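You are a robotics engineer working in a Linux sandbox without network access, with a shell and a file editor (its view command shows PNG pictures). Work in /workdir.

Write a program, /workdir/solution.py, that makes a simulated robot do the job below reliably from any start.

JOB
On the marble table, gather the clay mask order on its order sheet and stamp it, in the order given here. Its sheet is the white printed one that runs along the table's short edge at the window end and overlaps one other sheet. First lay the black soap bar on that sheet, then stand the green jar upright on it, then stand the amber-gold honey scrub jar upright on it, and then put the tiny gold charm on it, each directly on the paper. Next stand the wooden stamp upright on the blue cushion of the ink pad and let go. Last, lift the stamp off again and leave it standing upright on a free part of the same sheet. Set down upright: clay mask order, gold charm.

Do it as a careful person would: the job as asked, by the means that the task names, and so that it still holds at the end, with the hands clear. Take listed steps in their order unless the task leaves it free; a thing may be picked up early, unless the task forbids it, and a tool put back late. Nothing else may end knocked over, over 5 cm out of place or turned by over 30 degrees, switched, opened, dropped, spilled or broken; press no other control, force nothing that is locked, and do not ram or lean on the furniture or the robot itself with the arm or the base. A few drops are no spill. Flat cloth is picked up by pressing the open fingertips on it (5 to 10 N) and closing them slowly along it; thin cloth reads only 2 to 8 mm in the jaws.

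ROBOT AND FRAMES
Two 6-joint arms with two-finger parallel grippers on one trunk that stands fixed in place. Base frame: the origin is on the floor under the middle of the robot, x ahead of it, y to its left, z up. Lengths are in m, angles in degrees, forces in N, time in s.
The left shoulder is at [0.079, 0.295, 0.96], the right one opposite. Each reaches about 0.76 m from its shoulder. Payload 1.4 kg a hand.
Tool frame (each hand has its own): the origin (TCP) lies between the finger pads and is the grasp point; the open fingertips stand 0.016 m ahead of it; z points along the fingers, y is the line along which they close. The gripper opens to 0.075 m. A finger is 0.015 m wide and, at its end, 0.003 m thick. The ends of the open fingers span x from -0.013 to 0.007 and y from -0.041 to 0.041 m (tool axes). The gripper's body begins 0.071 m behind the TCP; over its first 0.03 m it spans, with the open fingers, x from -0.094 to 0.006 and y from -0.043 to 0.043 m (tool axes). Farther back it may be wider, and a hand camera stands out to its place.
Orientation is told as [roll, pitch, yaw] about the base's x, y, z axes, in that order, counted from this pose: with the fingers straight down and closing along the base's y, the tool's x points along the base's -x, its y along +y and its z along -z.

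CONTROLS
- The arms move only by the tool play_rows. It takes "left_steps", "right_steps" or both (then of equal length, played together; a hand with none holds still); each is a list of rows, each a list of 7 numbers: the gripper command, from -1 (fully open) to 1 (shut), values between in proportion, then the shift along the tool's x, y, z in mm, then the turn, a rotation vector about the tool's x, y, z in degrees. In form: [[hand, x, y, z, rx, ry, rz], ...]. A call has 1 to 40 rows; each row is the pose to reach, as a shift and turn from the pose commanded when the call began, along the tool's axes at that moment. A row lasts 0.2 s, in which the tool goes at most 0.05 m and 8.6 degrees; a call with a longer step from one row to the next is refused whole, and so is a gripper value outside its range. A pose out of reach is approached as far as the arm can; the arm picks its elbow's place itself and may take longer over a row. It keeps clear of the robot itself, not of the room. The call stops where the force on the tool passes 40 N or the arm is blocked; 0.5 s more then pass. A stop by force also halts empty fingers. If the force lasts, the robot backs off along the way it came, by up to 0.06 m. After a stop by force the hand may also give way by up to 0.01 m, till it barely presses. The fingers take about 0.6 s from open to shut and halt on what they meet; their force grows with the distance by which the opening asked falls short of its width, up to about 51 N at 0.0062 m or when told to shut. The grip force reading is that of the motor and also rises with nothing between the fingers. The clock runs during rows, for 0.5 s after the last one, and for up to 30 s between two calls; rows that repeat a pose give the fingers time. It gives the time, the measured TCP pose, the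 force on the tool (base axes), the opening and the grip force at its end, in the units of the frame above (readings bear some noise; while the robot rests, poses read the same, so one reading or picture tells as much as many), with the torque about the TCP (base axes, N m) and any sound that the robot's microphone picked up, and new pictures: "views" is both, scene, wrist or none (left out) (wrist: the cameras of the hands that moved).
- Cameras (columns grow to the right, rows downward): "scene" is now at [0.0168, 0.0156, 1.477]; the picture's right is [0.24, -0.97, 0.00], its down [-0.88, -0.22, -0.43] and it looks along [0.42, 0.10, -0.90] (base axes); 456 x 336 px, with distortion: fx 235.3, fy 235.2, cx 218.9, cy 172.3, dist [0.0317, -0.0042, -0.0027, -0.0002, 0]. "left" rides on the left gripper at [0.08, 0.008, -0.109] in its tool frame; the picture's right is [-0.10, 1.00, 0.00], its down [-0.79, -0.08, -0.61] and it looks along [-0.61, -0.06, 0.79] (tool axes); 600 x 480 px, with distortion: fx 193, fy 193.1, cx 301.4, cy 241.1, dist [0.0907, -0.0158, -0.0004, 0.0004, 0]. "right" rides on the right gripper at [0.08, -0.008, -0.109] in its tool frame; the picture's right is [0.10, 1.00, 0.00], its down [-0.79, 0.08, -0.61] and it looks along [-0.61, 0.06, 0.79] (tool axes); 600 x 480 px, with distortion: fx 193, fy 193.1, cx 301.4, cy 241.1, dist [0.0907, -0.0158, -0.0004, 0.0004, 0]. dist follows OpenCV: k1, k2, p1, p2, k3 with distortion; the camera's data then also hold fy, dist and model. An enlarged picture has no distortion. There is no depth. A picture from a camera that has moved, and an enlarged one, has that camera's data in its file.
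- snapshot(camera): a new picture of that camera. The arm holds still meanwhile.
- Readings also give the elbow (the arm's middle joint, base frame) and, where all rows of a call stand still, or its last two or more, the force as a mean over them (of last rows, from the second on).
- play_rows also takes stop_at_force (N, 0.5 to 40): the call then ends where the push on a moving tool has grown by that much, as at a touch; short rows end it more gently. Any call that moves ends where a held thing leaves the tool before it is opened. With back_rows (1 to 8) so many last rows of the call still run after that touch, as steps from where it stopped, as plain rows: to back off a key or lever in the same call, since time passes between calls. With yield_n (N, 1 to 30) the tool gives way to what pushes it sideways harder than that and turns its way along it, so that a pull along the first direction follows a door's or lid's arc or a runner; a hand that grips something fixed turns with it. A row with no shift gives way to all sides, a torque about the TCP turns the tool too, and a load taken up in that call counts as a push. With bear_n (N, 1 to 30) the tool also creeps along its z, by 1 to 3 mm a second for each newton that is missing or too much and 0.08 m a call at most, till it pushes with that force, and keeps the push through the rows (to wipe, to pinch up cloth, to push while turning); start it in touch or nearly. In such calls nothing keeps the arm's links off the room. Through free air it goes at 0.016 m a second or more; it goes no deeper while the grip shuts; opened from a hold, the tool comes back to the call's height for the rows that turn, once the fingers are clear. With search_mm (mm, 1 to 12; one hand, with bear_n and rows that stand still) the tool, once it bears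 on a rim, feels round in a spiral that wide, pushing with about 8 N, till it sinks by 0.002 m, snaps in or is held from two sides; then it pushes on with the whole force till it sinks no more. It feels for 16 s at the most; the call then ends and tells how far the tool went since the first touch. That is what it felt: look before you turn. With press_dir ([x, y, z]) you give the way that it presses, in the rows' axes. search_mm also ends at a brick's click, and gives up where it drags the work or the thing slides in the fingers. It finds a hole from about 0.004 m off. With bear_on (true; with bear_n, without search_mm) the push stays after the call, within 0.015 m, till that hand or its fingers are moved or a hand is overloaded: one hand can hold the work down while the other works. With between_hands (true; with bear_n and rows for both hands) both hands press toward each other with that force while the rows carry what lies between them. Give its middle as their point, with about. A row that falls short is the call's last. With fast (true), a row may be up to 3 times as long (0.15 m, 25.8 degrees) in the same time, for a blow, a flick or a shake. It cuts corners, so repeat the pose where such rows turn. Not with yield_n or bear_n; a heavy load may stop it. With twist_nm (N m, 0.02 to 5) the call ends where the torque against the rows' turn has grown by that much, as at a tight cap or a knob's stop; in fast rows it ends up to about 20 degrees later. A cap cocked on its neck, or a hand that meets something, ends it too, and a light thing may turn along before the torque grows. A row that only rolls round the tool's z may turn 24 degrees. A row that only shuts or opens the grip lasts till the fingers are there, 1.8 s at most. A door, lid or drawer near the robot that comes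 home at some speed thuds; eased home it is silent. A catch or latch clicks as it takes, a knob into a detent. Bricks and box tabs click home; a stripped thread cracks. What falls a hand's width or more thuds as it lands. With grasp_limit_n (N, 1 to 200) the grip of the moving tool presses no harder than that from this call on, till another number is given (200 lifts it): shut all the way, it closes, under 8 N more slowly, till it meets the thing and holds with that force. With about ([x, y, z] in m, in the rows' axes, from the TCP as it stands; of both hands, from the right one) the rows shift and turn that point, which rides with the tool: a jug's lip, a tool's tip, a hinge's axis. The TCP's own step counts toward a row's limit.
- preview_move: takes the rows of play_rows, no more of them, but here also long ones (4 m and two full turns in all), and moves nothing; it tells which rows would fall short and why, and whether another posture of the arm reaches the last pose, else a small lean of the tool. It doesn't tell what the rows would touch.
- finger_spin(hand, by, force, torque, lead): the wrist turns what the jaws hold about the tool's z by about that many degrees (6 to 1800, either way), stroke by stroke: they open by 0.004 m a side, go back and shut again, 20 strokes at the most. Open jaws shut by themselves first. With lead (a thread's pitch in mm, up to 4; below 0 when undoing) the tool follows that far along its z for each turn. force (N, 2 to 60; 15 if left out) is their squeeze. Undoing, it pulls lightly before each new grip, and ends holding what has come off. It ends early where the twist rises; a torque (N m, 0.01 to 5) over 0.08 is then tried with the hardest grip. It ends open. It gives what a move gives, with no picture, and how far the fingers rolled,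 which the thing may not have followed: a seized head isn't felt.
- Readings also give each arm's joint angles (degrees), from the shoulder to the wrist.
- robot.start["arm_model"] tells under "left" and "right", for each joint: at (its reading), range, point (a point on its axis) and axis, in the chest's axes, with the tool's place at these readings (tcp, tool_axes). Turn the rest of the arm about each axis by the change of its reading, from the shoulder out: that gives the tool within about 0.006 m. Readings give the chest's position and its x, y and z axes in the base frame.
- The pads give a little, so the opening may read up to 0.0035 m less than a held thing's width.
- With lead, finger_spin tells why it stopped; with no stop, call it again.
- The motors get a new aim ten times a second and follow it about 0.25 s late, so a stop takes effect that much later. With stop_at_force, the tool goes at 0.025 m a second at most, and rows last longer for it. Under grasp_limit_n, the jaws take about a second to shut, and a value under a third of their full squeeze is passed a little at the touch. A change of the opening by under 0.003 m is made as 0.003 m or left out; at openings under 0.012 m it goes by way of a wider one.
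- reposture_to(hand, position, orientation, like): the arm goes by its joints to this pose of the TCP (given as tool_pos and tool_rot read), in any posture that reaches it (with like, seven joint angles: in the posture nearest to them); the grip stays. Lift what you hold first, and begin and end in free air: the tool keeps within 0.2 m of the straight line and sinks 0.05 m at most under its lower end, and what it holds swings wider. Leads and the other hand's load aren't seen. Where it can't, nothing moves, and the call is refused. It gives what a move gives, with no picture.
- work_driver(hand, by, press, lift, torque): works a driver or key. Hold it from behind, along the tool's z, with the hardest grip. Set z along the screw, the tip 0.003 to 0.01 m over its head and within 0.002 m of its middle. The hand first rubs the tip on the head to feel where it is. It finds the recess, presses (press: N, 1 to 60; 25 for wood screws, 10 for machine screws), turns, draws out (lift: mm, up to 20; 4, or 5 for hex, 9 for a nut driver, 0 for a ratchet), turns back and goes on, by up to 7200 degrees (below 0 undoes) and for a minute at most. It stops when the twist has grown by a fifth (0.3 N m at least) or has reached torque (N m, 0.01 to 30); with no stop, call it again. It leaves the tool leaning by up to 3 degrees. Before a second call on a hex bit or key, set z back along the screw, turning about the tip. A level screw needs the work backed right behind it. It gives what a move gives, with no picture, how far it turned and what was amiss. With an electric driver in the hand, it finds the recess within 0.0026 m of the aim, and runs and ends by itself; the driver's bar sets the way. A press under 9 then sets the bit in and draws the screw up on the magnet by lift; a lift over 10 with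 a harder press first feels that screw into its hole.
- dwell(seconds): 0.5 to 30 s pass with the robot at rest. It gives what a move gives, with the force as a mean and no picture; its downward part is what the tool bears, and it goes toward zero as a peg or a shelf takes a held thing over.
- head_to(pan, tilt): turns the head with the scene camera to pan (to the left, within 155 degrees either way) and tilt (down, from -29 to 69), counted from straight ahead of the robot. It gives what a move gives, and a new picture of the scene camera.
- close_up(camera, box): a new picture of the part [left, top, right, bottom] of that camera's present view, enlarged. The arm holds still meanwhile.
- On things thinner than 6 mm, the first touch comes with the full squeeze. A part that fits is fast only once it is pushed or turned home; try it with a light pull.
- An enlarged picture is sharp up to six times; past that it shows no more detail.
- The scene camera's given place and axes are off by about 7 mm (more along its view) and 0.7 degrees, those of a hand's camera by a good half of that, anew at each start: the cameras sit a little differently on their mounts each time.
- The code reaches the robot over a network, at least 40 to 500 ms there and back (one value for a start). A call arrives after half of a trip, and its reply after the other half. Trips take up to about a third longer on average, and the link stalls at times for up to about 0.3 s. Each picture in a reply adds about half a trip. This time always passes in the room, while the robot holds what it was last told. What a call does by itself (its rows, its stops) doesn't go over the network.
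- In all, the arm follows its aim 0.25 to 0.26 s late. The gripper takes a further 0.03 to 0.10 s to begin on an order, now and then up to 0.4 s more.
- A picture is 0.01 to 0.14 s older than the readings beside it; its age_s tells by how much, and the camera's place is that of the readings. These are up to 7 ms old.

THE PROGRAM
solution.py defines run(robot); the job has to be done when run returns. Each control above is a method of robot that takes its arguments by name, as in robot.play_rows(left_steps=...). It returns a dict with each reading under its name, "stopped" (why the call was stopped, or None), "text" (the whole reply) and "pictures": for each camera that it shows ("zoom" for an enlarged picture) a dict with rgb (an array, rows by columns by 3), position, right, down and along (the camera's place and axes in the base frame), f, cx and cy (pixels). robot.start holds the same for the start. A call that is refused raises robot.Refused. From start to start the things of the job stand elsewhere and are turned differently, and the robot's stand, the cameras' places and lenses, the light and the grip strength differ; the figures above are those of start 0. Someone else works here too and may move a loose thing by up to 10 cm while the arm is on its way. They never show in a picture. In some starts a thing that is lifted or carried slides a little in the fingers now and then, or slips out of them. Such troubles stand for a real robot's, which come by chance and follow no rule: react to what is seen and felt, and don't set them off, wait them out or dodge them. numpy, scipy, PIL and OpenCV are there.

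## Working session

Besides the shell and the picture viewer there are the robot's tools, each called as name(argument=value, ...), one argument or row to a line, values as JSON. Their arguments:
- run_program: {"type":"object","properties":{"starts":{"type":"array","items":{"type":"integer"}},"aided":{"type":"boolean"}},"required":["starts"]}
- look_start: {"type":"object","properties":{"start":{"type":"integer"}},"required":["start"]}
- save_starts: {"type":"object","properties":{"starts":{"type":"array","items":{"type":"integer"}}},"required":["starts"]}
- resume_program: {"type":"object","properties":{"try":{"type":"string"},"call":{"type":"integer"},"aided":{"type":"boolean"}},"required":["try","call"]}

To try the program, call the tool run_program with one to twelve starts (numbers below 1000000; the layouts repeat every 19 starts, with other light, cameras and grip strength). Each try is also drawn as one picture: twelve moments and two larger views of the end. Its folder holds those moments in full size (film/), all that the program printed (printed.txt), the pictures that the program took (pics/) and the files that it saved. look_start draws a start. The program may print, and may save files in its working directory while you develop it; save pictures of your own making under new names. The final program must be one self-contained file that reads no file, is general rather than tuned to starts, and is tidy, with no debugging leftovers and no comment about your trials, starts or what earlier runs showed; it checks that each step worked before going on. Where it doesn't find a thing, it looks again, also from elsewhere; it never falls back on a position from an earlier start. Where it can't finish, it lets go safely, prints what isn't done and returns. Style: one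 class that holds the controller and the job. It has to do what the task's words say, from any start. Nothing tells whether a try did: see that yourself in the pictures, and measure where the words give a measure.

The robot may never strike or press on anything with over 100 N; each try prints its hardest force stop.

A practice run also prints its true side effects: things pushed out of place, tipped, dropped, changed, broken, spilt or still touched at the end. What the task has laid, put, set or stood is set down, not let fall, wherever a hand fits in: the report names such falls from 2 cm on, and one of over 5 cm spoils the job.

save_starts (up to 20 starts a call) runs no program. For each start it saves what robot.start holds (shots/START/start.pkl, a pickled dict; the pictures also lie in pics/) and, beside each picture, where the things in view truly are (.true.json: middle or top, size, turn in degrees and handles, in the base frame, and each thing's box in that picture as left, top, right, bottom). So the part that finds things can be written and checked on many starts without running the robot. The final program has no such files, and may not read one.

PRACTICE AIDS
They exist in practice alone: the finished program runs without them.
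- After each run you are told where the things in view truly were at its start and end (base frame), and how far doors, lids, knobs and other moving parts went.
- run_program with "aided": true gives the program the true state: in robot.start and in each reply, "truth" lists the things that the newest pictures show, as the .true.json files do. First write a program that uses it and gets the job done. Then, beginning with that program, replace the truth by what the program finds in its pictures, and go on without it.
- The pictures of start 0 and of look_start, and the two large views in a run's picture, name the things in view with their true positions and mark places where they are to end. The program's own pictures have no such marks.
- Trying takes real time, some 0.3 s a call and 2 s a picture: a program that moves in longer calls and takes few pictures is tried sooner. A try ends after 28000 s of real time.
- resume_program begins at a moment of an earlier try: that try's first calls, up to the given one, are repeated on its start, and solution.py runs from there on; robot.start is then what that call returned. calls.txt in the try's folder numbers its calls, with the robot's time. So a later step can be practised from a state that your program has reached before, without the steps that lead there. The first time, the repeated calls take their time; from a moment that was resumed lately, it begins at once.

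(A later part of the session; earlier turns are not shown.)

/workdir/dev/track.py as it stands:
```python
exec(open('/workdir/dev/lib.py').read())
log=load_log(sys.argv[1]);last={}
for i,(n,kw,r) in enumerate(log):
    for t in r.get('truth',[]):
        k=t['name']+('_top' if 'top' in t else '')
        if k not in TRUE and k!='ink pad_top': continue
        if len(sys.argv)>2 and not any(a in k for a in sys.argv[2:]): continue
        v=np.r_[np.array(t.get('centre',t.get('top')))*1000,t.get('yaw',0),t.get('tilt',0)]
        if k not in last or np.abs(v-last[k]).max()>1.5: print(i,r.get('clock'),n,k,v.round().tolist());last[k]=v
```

```bash
cd /workdir; r=072_start225;  python3 dev/track.py $r soap | head; awk '/PLAN soap/{p=1} p' runs/$r/notes.txt | head -24 | cut -c1-170; for r in 072_start224 072_start230; do python3 dev/track.py $r charm | head -4; awk '/PLAN charm/{p=1} /PLAN stamp/{p=0} p' runs/$r/notes.txt | grep -v MAP | sed 's/table.*charm/charm/' | cut -c1-100; done
```

```text
0 0.0 start soap bar [660.0, -230.0, 772.0, -27.0, 0.0]
31 67.9 play_rows soap bar [725.0, -252.0, 772.0, -29.0, 0.0]
[28] PLAN soap right cost 3.5 tilt 46 to [612.19 -44.28]
[30]  look 0.88 [0.4 0.2 0.1] [-2.2 -2.2 -0. ] table 0.9/143 soap 0.9/101 charm 1.0/24 [0.  0.3]
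[32]  look 0.47 [ 0.1 -0.   0.1] [ 0.1 -0.3 -0.4] table 0.8/125 soap 0.1/116 charm 1.0/22 [-0.1 -0.1]
[32]   the soap is not where it was
[39] MAP ink p(338,275 1.17 0.8) green(485,-62 1.21 0.8) amber(422,2 1.22 0.8) cream(486,366 1.20 0.9) soap(644,-230 0.86 0.1) stamp(431,144 1.21 1.0) charm(669,-162 1.20
[41]  search ('soap', array([ 644.64, -231.28,  760.  ]), 0.84)
[43]  search ('soap', array([ 643.39, -231.28,  760.  ]), 0.83)
[45]  search ('soap', array([ 650.89, -231.28,  760.  ]), 0.84)
[47]  search ('soap', array([ 642.14, -231.28,  760.  ]), 0.49)
[50]  search ('soap', array([596.41, 140.41, 760.  ]), 0.56)
[52]  search ('soap', array([534.81, 297.88, 760.  ]), 0.51)
[54]  search None
[57]  search ('soap', array([ 642.14, -231.28,  760.  ]), 0.71)
[59]  search ('soap', array([ 645.89, -231.28,  760.  ]), 0.85)
[62]  search ('soap', array([600.26, 147.57, 760.  ]), 0.51)
[64]  search ('soap', array([545.83, 295.41, 760.  ]), 0.5)
[66]  search ('soap', array([532.5 , 434.73, 760.  ]), 0.45)
[67] PLAN soap right cost 2.8 tilt 41 to [603.95 -35.53]
[69]  look 0.57 [0.3 0.1 0.1] [ 0.  -0.2  0.2] table 0.9/144 order 0.8/19 other 0.9/15 charm 1.0/19 soap 0.1/124 [-1.4  1.8]
[69]   the soap is not where it was
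[75] MAP ink p(338,275 1.17 0.8) green(485,-62 1.21 0.8) amber(422,2 1.22 0.8) cream(486,366 1.20 0.9) soap(641,-226 0.91 0.2) stamp(431,144 1.21 1.0) charm(669,-162 1.20
[77]  search ('soap', array([ 646.76, -228.51,  760.  ]), 0.85)
[79]  search ('soap', array([ 645.51, -228.51,  760.  ]), 0.85)
[81]  search ('soap', array([ 645.51, -234.76,  760.  ]), 0.85)
6 None close_up small gold charm [614.0, -201.0, 769.0, 81.0, 0.0]
186 304.8 play_rows small gold charm [616.0, -200.0, 837.0, 80.0, 1.0]
187 309.0 play_rows small gold charm [535.0, 26.0, 835.0, 99.0, 1.0]
189 311.8 play_rows small gold charm [528.0, 25.0, 779.0, 99.0, 1.0]
[119] PLAN charm right cost 1.8 tilt 26 to [528.51  19.48]
[121]  look 0.89 [ 0.8  0.5 -0.1] [ 3.3  2.  -0.7] charm 1.0/13 [-0.5  0.2]
[123]  look 0.86 [ 0.  -0.  -0.1] [ 0.3 -0.8 -0.1] charm 1.0/13 [-0.3  0.5]
[129]  look 0.86 [ 0. -0. -0.] [ 0.4 -0.  -0.1] charm 0.6/17 [-0.2  0.6]
[129]   at charm [-0.5 -0.9 -4. ] F [-10.4, -2.0, 1.6] w 0.0199 0.0
[131]  look 0.86 [-0.   0.1 -0. ] [-0.3 -0.3 -1. ] charm 1.0/13 [ 0.2 -0.5]
[135]  look 0.85 [ 0.  -0.1  0.1] [0.2 0.7 0.7] charm 0.3/13 [-0.  -0.1]
[135]   at charm [-2.7  0.5 -1.1] F [-1.4, 0.0, 0.3] w 0.0189 0.0
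[137]  look 0.86 [ 0.   0.1 -0. ] [-0.4  0.2 -0.8] charm 1.0/14 [ 0.  -0.1]
[142]  look 0.86 [-0.  -0.1  0.2] [0.3 1.2 0.8] charm 0.3/14 [ 0.  -0.1]
[142]   the charm is not where it was
[146]   open  [0. 0. 0.] F [3.8, 0.9, -2.0] w 0.0319 0.0
[153] PLAN charm right cost 1.6 tilt 24 to [528.51  19.47]
[155]  look 0.88 [ 0.   0.2 -0.2] [-1.  -1.6 -0.5] charm 1.0/12 [-0.3  0.2]
[157]  look 0.89 [-0.1 -0.2 -0.1] [ 0.6 -0.2  0.8] charm 1.0/12 [-0.4  0.4]
[163]  look 0.88 [-0.1  0.   0. ] [-0.1  0.3 -0.2] charm 0.5/13 [-0. -0.]
[163]   at charm [-1.   1.1 -4.6] F [-3.1, -0.6, 0.4] w 0.0199 0.2
[165]  look 0.88 [0.1 0.1 0.1] [-0.3  0.6 -0.9] charm 1.0/12 [-0.1  0.1]
[171]  look 0.87 [ 0.  -0.1  0. ] [0.4 0.5 1.2] charm 0.5/14 [ 0.  -0.1]
[171]   at charm [-1.   0.8 -2.6] F [-7.3, -1.4, 1.2] w 0.0199 0.1
[173]  look 0.88 [0.1 0.1 0. ] [-0.4  0.7 -0.9] charm 1.0/11 [0. 0.]
[177]  look 0.88 [-0.  -0.1 -0. ] [ 0.3 -0.3  0.5] charm 0.3/15 [-0.1  0.5]
[177]   at charm [-2.7 -1.2 -1. ] F [-3.6, -0.8, 1.0] w 0.0189 0.0
[179]  look 0.87 [-0.   0.1 -0. ] [-0.3 -0.3 -0.5] charm 1.0/14 [-0.1 -0.2]
[184]  look 0.88 [ 0.  -0.1  0. ] [0.4 0.2 0.6] charm 0.5/13 [-0.   0.3]
[184]   at charm [ 2.  -0.6 -0.5] F [0.5, -0.5, 1.2] w 0.0189 0.1
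[185]   grip charm [ 0.9  0.6 -0.8] F [1.8, 0.9, 2.0] w 0.0065 9.4
[188]  look 0.85 [-0.4 -0.1 -0.1] [ 1.7 -4.  -2.4] table 0.9/101 order 1.0/159 other 0.8/46 place 1.
[191]   down charm [-1.2 -0.5 -0. ] F [7.8, 4.4, 2.4] w 0.0065 9.9
[195]   open  [0. 0. 0.] F [7.1, 4.3, -0.7] w 0.0325 0.0
0 0.0 start small gold charm [573.0, -120.0, 769.0, 159.0, 0.0]
197 334.9 play_rows small gold charm [573.0, -119.0, 770.0, 161.0, 0.0]
198 337.2 play_rows small gold charm [576.0, -118.0, 836.0, 161.0, 1.0]
199 340.8 play_rows small gold charm [489.0, 60.0, 833.0, -178.0, 0.0]
[126] PLAN charm right cost 2.1 tilt 17 to [476.1   57.29]
[128]  look 0.9 [ 0.3  0.2 -0.3] [-2.2 -1.9  2.2] charm 1.0/6 [ 0.1 -0.1]
[130]  look 0.88 [ 0. -0.  0.] [0.9 0.1 0.5] charm 1.0/7 [-0.3  0.2]
[135]  look 0.87 [0. 0. 0.] [ 0.4  0.2 -0.1] charm 0.3/9 [0.1 0. ]
[135]   at charm [-2.3 -0.4 -5.4] F [-6.7, -2.3, 0.5] w 0.0188 0.1
[137]  look 0.87 [-0.1  0.1  0.1] [-0.6  0.2 -1.1] charm 1.0/9 [ 0.1 -0.1]
[142]  look 0.84 [ 0.  -0.1  0.1] [0.1 0.7 1. ] charm 0.3/11 [0. 0.]
[142]   the charm is not where it was
[146]   open  [0. 0. 0.] F [-3.4, -1.3, -0.8] w 0.0316 0.1
[153] PLAN charm right cost 1.4 tilt 19 to [484.87  65.47]
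[155]  look 0.9 [-0.1  0.  -0.2] [-0.3 -1.2 -0.4] charm 1.0/8 [ 0.1 -0.2]
[157]  look 0.89 [ 0.  -0.1  0.1] [ 0.5 -0.   0.6] charm 1.0/13 [-0.2  0.2]
[162]  look 0.83 [0.  0.1 0.1] [-0.2  0.  -0.4] charm 0.3/11 [-0.   0.1]
[162]   the charm is not where it was
[166]   open  [0. 0. 0.] F [-0.3, -0.6, -1.5] w 0.0316 0.1
[173] PLAN charm right cost 1.3 tilt 20 to [484.87  65.48]
[175]  look 0.88 [ 0.  -0.  -0.1] [0.1 0.1 0.1] charm 1.0/13 [-0.1  0.1]
[177]  look 0.88 [-0.  -0.  -0.1] [ 0.1 -0.4  0.1] charm 1.0/11 [0.1 0. ]
[183]  look 0.84 [0.  0.  0.1] [-0.1  0.7 -0.2] charm 0.6/8 [ 0.  -0.2]
[183]   at charm [-1.5  0.8 -3.1] F [-5.6, -1.9, 1.0] w 0.0188 0.1
[185]  look 0.87 [-0.   0.1  0.2] [-0.5  0.5 -0.6] charm 1.0/14 [0.1 0.1]
[190]  look 0.84 [ 0.  -0.1  0. ] [0.4 0.4 0.5] charm 0.3/13 [0.1 0.1]
[190]   at charm [-0.7 -0.2 -4.6] F [-2.0, -2.0, 0.6] w 0.0188 0.0
[192]  look 0.89 [0.  0.2 0. ] [-0.7  0.1 -1.1] charm 1.0/12 [-0.2  0.2]
[196]  look 0.84 [ 0.1 -0.2 -0. ] [0.6 0.1 1.4] charm 0.6/12 [ 0.  -0.3]
[196]   at charm [-2.1 -0.5 -0.6] F [-1.9, -0.6, 0.5] w 0.0196 0.0
[197]   grip charm [-3.1 -0.9 -1.9] F [-4.2, -0.9, 0.6] w 0.0064 5.9
[204]   down charm [0.2 0.6 3.3] F [-2.3, -2.5, 1.2] w 0.0064 6.9
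[208]   open  [0. 0. 0.] F [-2.7, -3.1, -1.1] w 0.032 0.1
```

```bash
cd /workdir && ls && wc -l src/*.py && cat src/60_job.py
```

```text
dev
pics
runs
shots
solution.py
src
src_bak1
src_bak2
src_bak3
src_bak4
src_bak5
src_bak6
src_bak7
start0
v
   74 src/10_head.py
  102 src/20_shapes.py
  258 src/30_vision.py
  171 src/40_find.py
  117 src/45_hand.py
  185 src/50_plan.py
  566 src/60_job.py
 1473 total


# ---------------------------------------------------------------- the controller and the job

STEPS = (("soap", "order sheet"), ("green jar", "order sheet"), ("amber jar", "order sheet"),
         ("charm", "order sheet"), ("stamp", "ink pad"), ("stamp", "order sheet"))
INKING = STEPS[4]
THINGS = ("ink pad", *JARS, "soap", "stamp", "charm")
PARKING = {"left": ([0.22, 0.5, 1.0], 0.8), "right": ([0.22, -0.5, 1.0], -0.8)}
# Turn aside from the sheet, reach, and the hand's own turn and tilt.
CALIBRATION_POSES = ((0.0, 0.42, 0.0, 0.1), (0.2, 0.5, -0.5, 0.4), (-0.2, 0.48, 0.5, 0.3), (0.0, 0.5, 0.0, 0.2))
CLEAR_OUTLINE = 0.48  # the share of a thing's outline that lies on edges of the picture if it stands as mapped
ATTEMPTS = 6
SETBACKS = (RuntimeError, ValueError)  # what a move or a check raises, and what a fit to a poor picture may


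class MaskOrder:
    """Drives the two arms through the steps. After a setback the hands withdraw and the step is tried anew."""

    def __init__(self, robot):
        self.robot, self.reading = robot, robot.start
        self.arms = [self.new_arm(side) for side in SHOULDERS]
        self.table, self.mat, self.sheets = None, None, []
        self.things, self.last_seen, self.clutter = {}, {}, []
        self.head_fix = Record(pos=np.zeros(3), rot=np.eye(3))
        self.done = []
        self.random = np.random.default_rng(0)

    # ------------------------------------------------------------ moving

    def call(self, control, **arguments):
        try:
            reply = getattr(self.robot, control)(**arguments)
        except self.robot.Refused as refusal:
            raise RuntimeError(f"{control} was refused: {refusal}") from refusal
        self.reading = {**self.reading, **reply}
        return reply

    def new_arm(self, side):
        joints, tool = self.read_joints(side), self.read_tool(side)
        camera = view_of(self.reading["pictures"][side])
        return Record(side=side, command=tool, command_known=False, target=joints, sense=np.zeros(6), bias=np.zeros(6),
                      opening=FULL_OPENING, clear_opening=FULL_OPENING, held=None, taken_at=None,
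                      errors=np.zeros(15), doubt=np.diag(ERROR_SPREAD ** 2), seen_at=joints,
                      mount=Record(pos=to_local(tool, camera.pos), rot=tool.rot.T @ camera.rot))

    def nearer_arm(self, spot):
        return min(self.arms, key=lambda arm: np.linalg.norm(spot - SHOULDERS[arm.side]))

    def read_tool(self, side):
        rot = Rotation.from_euler("xyz", self.reading[f"{side}_tool_rot"], degrees=True).as_matrix()
        return Record(pos=np.array(self.reading[f"{side}_tool_pos"]), rot=rot @ FINGERS_DOWN)

    def read_joints(self, side):
        """The six joints, counted as in LINKS and made to agree with the finer reading of the TCP."""
        angles, sign = np.radians(self.reading[f"{side}_joint angles"]), -1 if side == "left" else 1
        joints = (angles[[0, 1, 3, 4, 5, 6]] - [0, 0, 0, 0, np.pi / 2, 0]) * [sign, 1, 1, 1, sign, sign]
        rates = error_rates(side, joints, np.zeros(15))[3:, :6]
        missing = self.read_tool(side).pos - tool_pose(side, joints).pos
        return joints + rates.T @ np.linalg.solve(rates @ rates.T + 0.002 * np.eye(3), missing)

    def tool(self, arm):
        """Where the tool truly is, as far as is known."""
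        return tool_pose(arm.side, self.read_joints(arm.side), arm.errors)

    def commands_for(self, arm, path, play):
        """Poses to command, one a row, for a path of the joints; each aims ahead by what friction holds back.

        That lead builds up, or changes sides, over so much play of a joint.
        """
        poses = [arm.command]
        for joints in path:
            arm.sense, arm.target = np.clip(arm.sense + (joints - arm.target) / play, -1, 1), joints
            reach = np.linalg.norm((poses[-1].pos - SHOULDERS[arm.side])[:2])
            aim = tool_pose(arm.side, joints + arm.bias + arm.sense * (FRICTION[0] + (reach - 0.5) * FRICTION[1]))
            spin, shift = twist_between(aim, poses[-1]).reshape(2, 3)
            rows = int(max(np.linalg.norm(spin) / 0.145, np.linalg.norm(shift) / 0.048)) + 1
            poses += [Record(pos=aim.pos + share * shift, rot=turn(share * spin) @ aim.rot)
                      for share in np.arange(rows)[::-1] / rows]
        return poses[1:]

    def drive(self, arm, path, play=0.001, **options):
        """Take the joints along a path, with the fingers going to the arm's opening."""
        poses = self.commands_for(arm, path, play)
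        for first in range(0, len(poses), 40):
            rows, start = [], arm.command
            for arm.command in poses[first:first + 40]:
                spin, shift = twist_between(start, arm.command).reshape(2, 3) @ start.rot
                rows.append(np.hstack([1 - 2 * arm.opening / FULL_OPENING, 1000 * shift, np.degrees(spin)]).tolist())
            reply = self.call("play_rows", **{f"{arm.side}_steps": rows}, **options)
            if reply["stopped"] or "short by" in reply["text"]:
                arm.command, arm.target = self.read_tool(arm.side), self.read_joints(arm.side)
                arm.command_known, arm.sense, arm.bias = False, np.zeros(6), np.zeros(6)
                raise RuntimeError(f"the {arm.side} arm didn't get there: {reply['stopped'] or 'out of reach'}")

    def follow(self, arm, waypoints, step=0.024, **options):
        """Go through joint waypoints at so many metres a row, easing in and out."""
        waypoints = np.vstack([arm.target, waypoints])
        fine = np.vstack([np.linspace(a, b, 8, endpoint=False) for a, b in zip(waypoints, waypoints[1:])] + [waypoints[-1]])
        poses = tool_pose(arm.side, fine)
        spins = Rotation.from_matrix(poses.rot[1:] @ poses.rot[:-1].transpose(0, 2, 1)).magnitude()
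        rows = np.cumsum(np.append(0, np.maximum(np.linalg.norm(np.diff(poses.pos, axis=0), axis=1) / step, spins / 0.085)))
        count = int(rows[-1]) + 3
        paces = np.minimum(np.minimum(np.arange(count) + 1, count - np.arange(count)) / 2.5, 1.0)
        marks = np.cumsum(paces) / paces.sum() * rows[-1]
        self.drive(arm, np.transpose([np.interp(marks, rows, column) for column in fine.T]), **options)

    def line_to(self, arm, pos, rot, step=0.012, **options):
        """Go straight to a pose."""
        start = tool_pose(arm.side, arm.target, arm.errors)
        shares = np.linspace(0, 1, 7)[1:, None]
        self.follow(arm, joints_for(arm.side, start.pos + shares * (pos - start.pos),
                                    turn(shares * turn_between(start.rot, rot)) @ start.rot, arm.errors), step, **options)

    def home_in(self, arm, pos, rot, **options):
        """Go to a nearby pose in free air, making up for what the arm lagged at the last one."""
        joints = self.read_joints(arm.side)
        arm.bias, arm.target = np.clip(arm.bias + arm.target - joints, -0.03, 0.03), joints
        self.line_to(arm, pos, rot, 0.008, **options)

    def descend(self, arm, pos, rot, heights):
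        """Sink toward a pose by stages, leaving out those that the arm has already sunk to."""
        for height in heights:
            if self.tool(arm).pos[2] > pos[2] + height + 0.0015:
                self.home_in(arm, pos + height * UP, rot, play=0.012)

    def press(self, arm, pos, rot, depth):
        """Aim below a pose, and a little back, so that the soft arm presses down without skidding forward."""
        self.line_to(arm, pos - depth * (UP + 0.9 * rot[:, 2] * [1, 1, 0]), rot, 0.004)

    def touch_down(self, arm, pos, rot):
        """Sink to a pose and on, till what lies below holds the hand back."""
        self.descend(arm, pos, rot, [0.016, 0.008])
        self.line_to(arm, pos, rot, 0.004)
        for depth in (0.007, 0.012, 0.018):
            self.press(arm, pos, rot, depth)
            self.note("touch", arm, pos, depth)
            if self.tool(arm).pos[2] > pos[2] - depth + 0.004:
                break

    def travel(self, arm, pos, rot, balls):
        """Rise no higher than it takes to pass everything even with a sagging arm, and cross to above a pose."""
        start, obstacles = tool_pose(arm.side, arm.target, arm.errors), self.obstacles(self.things)
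        ends = [(start.pos, start.rot), (pos, rot)]
        for level in np.arange(0.025, 0.2, 0.008):
            raised = [p + max(level - height_of(placed(balls, p, r)), 0) * UP for p, r in ends]
            path = np.linspace(*[joints_for(arm.side, p, r, arm.errors) for p, (_, r) in zip(raised, ends)], 30)
            swept = tool_pose(arm.side, path, arm.errors)
            swept = placed(balls, swept.pos - 0.008 * UP, swept.rot)
            if min(clearance(swept, obstacles).min(), height_of(swept).min()) > 0.012:
                break
        if raised[0][2] > start.pos[2] + 0.001:
            self.line_to(arm, raised[0], start.rot)
            if self.tool(arm).pos[2] < raised[0][2] - 0.006:
                self.home_in(arm, raised[0], start.rot)
        self.follow(arm, path[-1:], 0.016 if arm.held else 0.024)

    def set_opening(self, arm, opening, **options):
        arm.opening = opening
        self.drive(arm, [arm.target] * 3, **options)
        return self.reading[f"{arm.side}_opening"]

    def park(self, arm):
        """Go out of the head's view. Rows count from the commanded pose, so one in doubt is set outright here."""
        pos, heading = PARKING[arm.side]
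        joints = joints_for(arm.side, np.array(pos), leaning(heading, 0.0))
        if np.abs(joints - arm.target).max() > 0.02:
            self.follow(arm, [joints])
        if not arm.command_known:
            orientation = Rotation.from_matrix(arm.command.rot @ FINGERS_DOWN).as_euler("xyz", degrees=True)
            self.call("reposture_to", hand=arm.side, position=arm.command.pos.tolist(), orientation=orientation.tolist(),
                      like=list(self.reading[f"{arm.side}_joint angles"]))
            arm.command_known = True

    # ------------------------------------------------------------ seeing

    def flat_things(self):
        return [self.table] + self.sheets + ([self.mat] if self.mat else [])

    def picture(self, camera, box=None):
        if box is None:
            return view_of(self.call("snapshot", camera=camera)["pictures"][camera])
        return view_of(self.call("close_up", camera=camera, box=box)["pictures"]["zoom"])

    def hand_picture(self, arm):
        view = self.picture(arm.side)
        view.joints = self.read_joints(arm.side)
        return view

    def close_ups(self, camera, view, spots, radius):
        """Enlarged pictures that reach so far to the sides of some spots."""
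        size, views = np.array(view.blind.shape[::-1]), []
        for spot in spots:
            half = np.minimum(radius * view.focal[0] / np.linalg.norm(spot - view.pos) / size[0], 0.5) * size
            middle = np.clip(project(view, spot), half, size - half)
            views.append(self.picture(camera, np.round(np.append(middle - half, middle + half)).astype(int).tolist()))
        return views

    def head_top_view(self, whole):
        """The near end of the table as the head sees it, enlarged and stitched."""
        views = [whole] + self.close_ups("scene", whole, to_world(self.table, grid([0.3], [0.0], [0.0])), 0.55)
        views += self.close_ups("scene", whole, to_world(self.table, grid([0.13], [-0.28, 0.0, 0.28], [0.0])), 0.24)
        top = top_view([carried(self.head_fix, view) for view in views], 0.00125)
        read_colours(top)
        return top

    def find_workplace(self):
        """Find the table and the sheets, and correct the head camera's tilt and height by their known sizes."""
        for pan, tilt in ((0, 52), (20, 48), (-20, 48), (0, 40), (50, 50), (-50, 50)):
            whole = view_of(self.call("head_to", pan=pan, tilt=tilt)["pictures"]["scene"])
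            rough = top_view([whole], 0.003)
            read_colours(rough)
            self.table = find_table(rough)
            top = self.head_top_view(whole)
            self.table = find_table(top)
            self.sheets = find_sheets(top, self.table)
            if not self.sheets:
                continue
            nominal = Record(pos=top.pos, rot=top.rot)
            freedoms = [freedom(top, np.array([0.012, 0.012, 0, 0, 0, 0.012]))]
            freedoms += [freedom(thing, SLIDING) for thing in self.flat_things()]
            fit = fit_edges(top, self.flat_things(), freedoms, (24, 16, 12, 8, 6, 4, 3, 3))
            if min(fit.support.values()) > 0.35:
                self.head_fix = motion_between(nominal, top)
                self.mat = find_mat(top, self.table)
                return top
        raise RuntimeError("the table with the order sheet is not to be seen")

    def map_things(self, top):
        """Find the things and whatever else is in the way."""
        self.last_seen.update(self.things)
        self.things = {}
        for name in THINGS:
            thing = find_thing(name, top, self.table, list(self.things.values()), self.last_seen.get(name))
            if thing is not None:
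                self.things[name] = thing
        things = list(self.things.values())
        fit = fit_edges(top, self.flat_things() + things, [freedom(thing, SLIDING) for thing in self.sheets + things])
        for thing in things:
            thing.support = fit.support[thing.name]
        if fit.support["order sheet"] < 0.35:
            self.sheets = find_sheets(top, self.table) or self.sheets
            fit_edges(top, self.flat_things() + things, [freedom(sheet, SLIDING) for sheet in self.sheets])
        self.clutter = find_clutter(top, self.table, [TRUNK] + things + self.flat_things()[3:])
        self.note("map", None, fit, None)

    def look(self, arm, view=None):
        """Learn where a hand truly is by matching the map to its camera's picture."""
        view = view or self.hand_picture(arm)
        drift = np.diag(ERROR_DRIFT ** 2) * min(np.abs(view.joints - arm.seen_at).sum() + 0.1, 1.5)
        arm.seen_at, tool = view.joints, tool_pose(arm.side, view.joints, arm.errors)
        view.pos, view.rot = to_world(tool, arm.mount.pos), tool.rot @ arm.mount.rot
        mask_hand(view, tool, self.reading[f"{arm.side}_opening"])
        if arm.held:
            view.blind |= silhouette(view, [carried(tool, arm.held)], 8)
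        rates = error_rates(arm.side, view.joints, arm.errors)
        fit = self.match(view, tool, rates, arm.doubt + drift)
        if fit.share < 0.72:
            wider = self.match(view, tool, rates, arm.doubt + np.diag((4 * ERROR_DRIFT) ** 2))
            fit = wider if wider.share > fit.share + 0.03 else fit
        if fit.matched:
< truncated lines 286-297 >
....covariance[:6, :6]) @ gain.T
        fit.view, fit.things, fit.matched = camera, {thing.name: thing for thing in things}, fit.share > 0.55
        fit.twist = root @ free.amount
        return fit

    def check_view(self, arm, name, lenient):
        """Look whether everything, and one thing above all, is still where the map has it; refine that one."""
        fit = self.look(arm)
        self.note("look", arm, fit, name)
        for other in [name] + ([] if lenient else list(self.things)):
            points = 4 if other == name and name in self.things else 40
            if fit.points[other] >= points and fit.support[other] < (0.55 if other == name and not lenient else 0.3):
                raise RuntimeError(f"the {other} is not where it was")
        if not fit.matched and not lenient:
            raise RuntimeError(f"the {arm.side} hand's view doesn't agree with the map")
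        if name in self.things:
            self.things[name] = fit.things[name]

    def calibrate(self, arm):
        """Look at the sheet from several places, to learn the camera's mount and the arm's errors."""
        ahead = self.sheets[0].pos - SHOULDERS[arm.side]
        bearing, views, shift, matches = np.arctan2(ahead[1], ahead[0]), [], None, 0
        for attempt in range(9):
            aside, reach, heading, tilt = CALIBRATION_POSES[attempt % len(CALIBRATION_POSES)]
            pos = SHOULDERS[arm.side] + turn_about(2, bearing + aside) @ [reach, 0, 0.01 * attempt - 0.03]
            self.follow(arm, [joints_for(arm.side, pos, leaning(bearing + heading, tilt))])
            views.append(self.hand_picture(arm))
            if shift is None and len(views) >= 3:
                shift = fingertip_shift(views, arm.mount)
                if shift is not None:
                    arm.mount.pos = arm.mount.pos - shift
            while views and shift is not None:
                matches += self.look(arm, views.pop(0)).matched
            if matches >= 3:
                self.note("text", None, f"mount {shift * 1000} after {attempt + 1}", None)
                return self.park(arm)
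        raise RuntimeError(f"the {arm.side} hand's camera doesn't recognise the table")

    def inspect(self, spot):
        """A top view round a spot by the nearer hand's camera, and that camera's own view; or None."""
        arm = self.nearer_arm(spot)
        ahead = (spot - SHOULDERS[arm.side])[:2]
        pos = on_table(SHOULDERS[arm.side][:2] + unit(ahead) * np.clip(np.linalg.norm(ahead), 0.25, 0.48), 0.17)
        for other in self.arms:
            if other is not arm:
                self.park(other)
        self.follow(arm, [joints_for(arm.side, pos, leaning(np.arctan2(ahead[1], ahead[0]), 0.15), arm.errors)])
        fit = self.look(arm)
        top = top_view([fit.view], 0.00125)
        cells = pixel_on_table(top, np.dstack(np.meshgrid(*[np.arange(n) for n in top.blind.shape[::-1]])))
        top.blind |= np.linalg.norm((cells - top.pos)[..., :2], axis=-1) > 0.35
        covered = silhouette(top, self.flat_things()[1:] + list(self.things.values()), 4)
        bare = (table_margin(self.table, cells) > 0) & (covered == 0)
        if not fit.matched or (bare & (top.blind == 0)).sum() < 2000:
            return None
        read_colours(top, bare)
        return top, fit.view

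    def search(self, name):
        """Look for a thing with the hand cameras: where it was or seems to be, then all over the table's end."""
        best = self.things.pop(name, None)
        clues = [thing.pos for thing in (self.last_seen.get(name), best) if thing]
        sweep = to_world(self.table, grid([0.1, 0.28], [-0.4, -0.2, 0.0, 0.2, 0.4], [0.0]))
        for top, view in filter(None, map(self.inspect, clues + list(sweep))):
            others = list(self.things.values())
            thing = find_thing(name, top, self.table, others, self.last_seen.get(name))
            self.note("search", None, top, thing)
            if thing:
                thing.support = fit_edges(view, others + [thing], [freedom(thing, SLIDING)]).support[name]
                if thing.support > CLEAR_OUTLINE:
                    best = thing
                    break
        if best:
            self.things[name] = best
        for arm in self.arms:
            self.park(arm)

    def survey(self):
        """Map the table anew from the head, and check with the hands on what is missing, unclear or seems moved."""
        expected = dict(self.things)
        self.map_things(self.head_top_view(self.picture("scene")))
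        for name in ("ink pad", *GRIPS):
            found, before = self.things.get(name), expected.get(name)
            if not found or found.support < CLEAR_OUTLINE or (before and np.linalg.norm(found.pos - before.pos) > 0.02):
                self.search(name)

    # ------------------------------------------------------------ the job

    def obstacles(self, things):
        return [TRUNK] + self.clutter + list(things.values())

    def surface(self, name):
        """A surface to set things on, and the flat things that cover parts of it."""
        return (self.sheets[0], self.flat_things()[2:]) if name == "order sheet" else (self.things[name], [])

    def plan(self, steps, choice):
        """The way to do the first of some steps that leaves most room for the others."""
        things, names, choices = dict(self.things), [], []
        for name, onto in steps:
            found = []
            if name in things and (onto in self.things or onto == "order sheet"):
                thing = things.pop(name)
                for arm in self.arms:
                    grips = grips_on(thing, arm, self.obstacles(things), choice, self.random)
                    if len(grips.cost):
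                        found.append(transfers(thing, arm, grips, *self.surface(onto), self.obstacles(things), self.random))
            if any(len(ways.cost) for ways in found):
                ways = Record(**{key: np.concatenate([vars(ways)[key] for ways in found]) for key in vars(found[0])})
                names.append(name)
                choices.append(subset(ways, ways.cost < ways.cost.min() + 15))
                if onto == "ink pad":
                    things[name] = set_down_as(name, subset(ways, ways.cost.argmin()))
            elif not names:
                return None
        return best_first_way(names, choices)

    def approach(self, arm, name, way, lenient):
        """Bring the open fingers round a thing, looking on the way whether it is still where it was."""
        grip, thing = GRIPS[name], self.things[name]
        offset, rot = way.grip_pos - thing.pos, way.grip_rot
        arm.opening, arm.clear_opening, hand = grip.opening, grip.opening, hand_balls(grip.opening)
        lowest = height_of(placed(hand, way.grip_pos, rot))
        self.travel(arm, way.grip_pos + (TRAVEL_HEIGHT - lowest) * UP, rot, hand)
        self.check_view(arm, name, lenient)
        top = max(to_world(thing, part.corners)[:, 2].max() for part in thing.solids) - TABLE_Z
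        above = (top + 0.015 - height_of(placed(hand[hand[:, 3] == 0], way.grip_pos, rot))) * UP
        for slack in (1.0, 1.0, 1.0, 1.2, 1.2, 1.4, 1.4, 1.6):
            arm.opening = grip.opening
            self.home_in(arm, self.things[name].pos + offset + above, rot, play=0.012)
            self.check_view(arm, name, lenient)
            self.descend(arm, self.things[name].pos + offset, rot, [0.016, 0.007, 0.0, 0.0])
            if name == "charm":  # moving the fingers lets the arm settle by a few millimetres
                self.set_opening(arm, 0.02)
            self.check_view(arm, name, True)
            self.note("at", arm, self.things[name].pos + offset, name)
            if np.linalg.norm((self.tool(arm).pos - self.things[name].pos - offset) / grip.tolerance) < slack:
                return
        raise RuntimeError(f"the fingers don't get round the {name}")

    def grasp(self, arm, name, way):
        grip = GRIPS[name]
        width = self.set_opening(arm, 0.0, grasp_limit_n=grip.force)
        self.note("grip", arm, way.grip_pos, name)
        if not 0.7 * grip.width < width + 0.002 < grip.width + 0.014:
            raise RuntimeError(f"the fingers shut to {1000 * width:.0f} mm on the {name}")
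        arm.taken_at, self.last_seen[name] = self.tool(arm), self.things.pop(name)
        arm.held = Record(**vars(self.last_seen[name]))
        arm.held.pos, arm.held.rot = to_local(arm.taken_at, arm.held.pos), way.rot.T @ turn_about(2, way.yaw)

    def carry(self, arm, pos, rot):
        """Bring the held thing to above a pose of the tool."""
        load = placed(balls_of(arm.held), arm.held.pos, arm.held.rot)
        self.travel(arm, pos, rot, np.vstack([hand_balls(GRIPS[arm.held.name].width), load]))

    def set_down(self, arm, pos, rot):
        """Lower the held thing till it all but touches. Only the soap is pressed, as paper creeps and springs back."""
        if arm.held.name == "soap":
            self.touch_down(arm, pos, rot)
        else:
            self.descend(arm, pos, rot, [0.016, 0.008, 0.004, 0.0018, 0.0018])
        self.note("down", arm, pos, arm.held.name)
        thing = carried(self.tool(arm), arm.held)
        thing.pos[2], thing.rot = (pos + rot @ arm.held.pos)[2], turn_about(2, yaw_of(thing.rot))
        self.things[thing.name], arm.held = thing, None

    def settle(self, arm, level):
        """Press a thing that has been set down, in a slack grip and ever harder, till it lies flat or the sheet creeps."""
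        aim = tool_pose(arm.side, arm.target, arm.errors)
        self.set_opening(arm, 0.0, grasp_limit_n=1)
        for depth, beat in itertools.product((0.006, 0.014, 0.022, 0.03), range(5)):
            self.press(arm, aim.pos, aim.rot, depth)
            fit = self.look(arm)
            self.note("settle", arm, level * UP, f"{fit.support['order sheet']:.2f}/{fit.points['order sheet']}")
            if fit.support["order sheet"] < 0.6 or (beat == 4 and self.tool(arm).pos[2] < level + 0.0015):
                break
        self.set_opening(arm, self.reading[f"{arm.side}_opening"] + 0.005)

    def let_go(self, arm):
        """Stop pressing, open the fingers by stages, and lift their tips off the paper before the last."""
        arm.held, arm.target, width = None, self.read_joints(arm.side), self.reading[f"{arm.side}_opening"]
        for opening in (width + 0.003, width + 0.008):
            self.set_opening(arm, np.clip(opening, 0.013, FULL_OPENING))
        tool = self.tool(arm)
        self.line_to(arm, tool.pos + 0.004 * UP, tool.rot)
        self.set_opening(arm, arm.clear_opening)
        self.note("open", arm, self.tool(arm).pos, "")

    def put(self, arm, onto, way, lenient):
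        """Carry the held thing to its place, look whether that is still free, and set it down."""
        place = to_local(self.surface(onto)[0], way.place)
        self.carry(arm, way.pos, way.rot)
        if lenient:
            self.look(arm)
        else:
            self.check_view(arm, onto, lenient)
        pos = to_world(self.surface(onto)[0], place) - way.rot @ arm.held.pos
        self.set_down(arm, pos, way.rot)
        return pos

    def put_back(self, arm, in_place):
        """Set the held thing down where it was taken, or else right below the hand."""
        pos, rot = arm.taken_at.pos, arm.taken_at.rot
        if in_place:
            tool = self.tool(arm)
            pos, rot = np.append(tool.pos[:2], pos[2]), tool.rot
        else:
            self.carry(arm, pos, rot)
            self.look(arm)
        self.set_down(arm, pos, rot)

    def withdraw(self, arm, in_place):
        """Put back what the hand still holds, let go, rise straight up out of the things, and park."""
        if arm.held and self.call("dwell", seconds=1.0)[f"{arm.side}_opening"] > GRIPS[arm.held.name].width / 3:
            self.put_back(arm, in_place)
        if arm.opening < arm.clear_opening:
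            self.let_go(arm)
        tool = self.tool(arm)
        rise = TRAVEL_HEIGHT - height_of(placed(hand_balls(arm.opening), tool.pos, tool.rot))
        if rise > 0.005:
            self.line_to(arm, tool.pos + rise * UP, tool.rot)
        self.park(arm)

    def clear_hands(self):
        for attempt in range(4):
            try:
                for arm in self.arms:
                    self.withdraw(arm, in_place=attempt > 1)
                return
            except SETBACKS as setback:
                print(f"Setback: {setback}.")
        raise RuntimeError("the hands don't get clear")

    def stands_on(self, name, onto):
        if name not in self.things or (onto != "order sheet" and onto not in self.things):
            return False
        thing = self.things[name]
        return room_on(*self.surface(onto), to_world(thing, balls_of(thing)[:, :3])) > -0.004

    def review(self, latest):
        """Strike out the steps whose things aren't where they belong; the latest must also show its upright outline."""
        self.done = [step for step in self.done if step == INKING or self.stands_on(*step)]
        if latest in self.done and not (self.stands_on(*latest) and self.things[latest[0]].support > CLEAR_OUTLINE):
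            self.done.remove(latest)

    def steps_left(self):
        return [step for step in STEPS if step not in self.done]

    def do_step(self, name, onto, lenient):
        way = self.plan(self.steps_left(), USUAL_GRIPS) or self.plan([(name, onto)], AWKWARD_GRIPS)
        if way is None:
            raise RuntimeError(f"there is no way to bring the {name} to the {onto}")
        arm = next(arm for arm in self.arms if arm.side == way.side)
        self.note("plan", arm, way, name)
        self.approach(arm, name, way, lenient)
        self.grasp(arm, name, way)
        pos = self.put(arm, onto, way, lenient)
        self.done.append((name, onto))
        if name == "soap":
            self.settle(arm, pos[2])

    def note(self, *what):
        pass

    def work(self):
        """Take the steps in order. One counts as done once it is seen to be, and while it stays so."""
        self.clear_hands()
        self.map_things(self.find_workplace())
        for arm in self.arms:
            self.calibrate(arm)
        self.survey()
        tried = []
        while self.steps_left() and tried.count(self.steps_left()[0]) < ATTEMPTS:
            step = self.steps_left()[0]
            try:
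                self.do_step(*step, lenient=tried.count(step) > 1)
            except SETBACKS as setback:
                print(f"Setback: {setback}.")
                self.note("text", None, setback, None)
            tried.append(step)
            self.clear_hands()
            self.survey()
            self.review(step)

    def run(self):
        try:
            self.work()
        except SETBACKS as failure:
            print(f"Giving up: {failure}.")
        for name, onto in self.steps_left():
            print(f"Not done: the {name} onto the {onto}.")


def run(robot):
    MaskOrder(robot).run()
```

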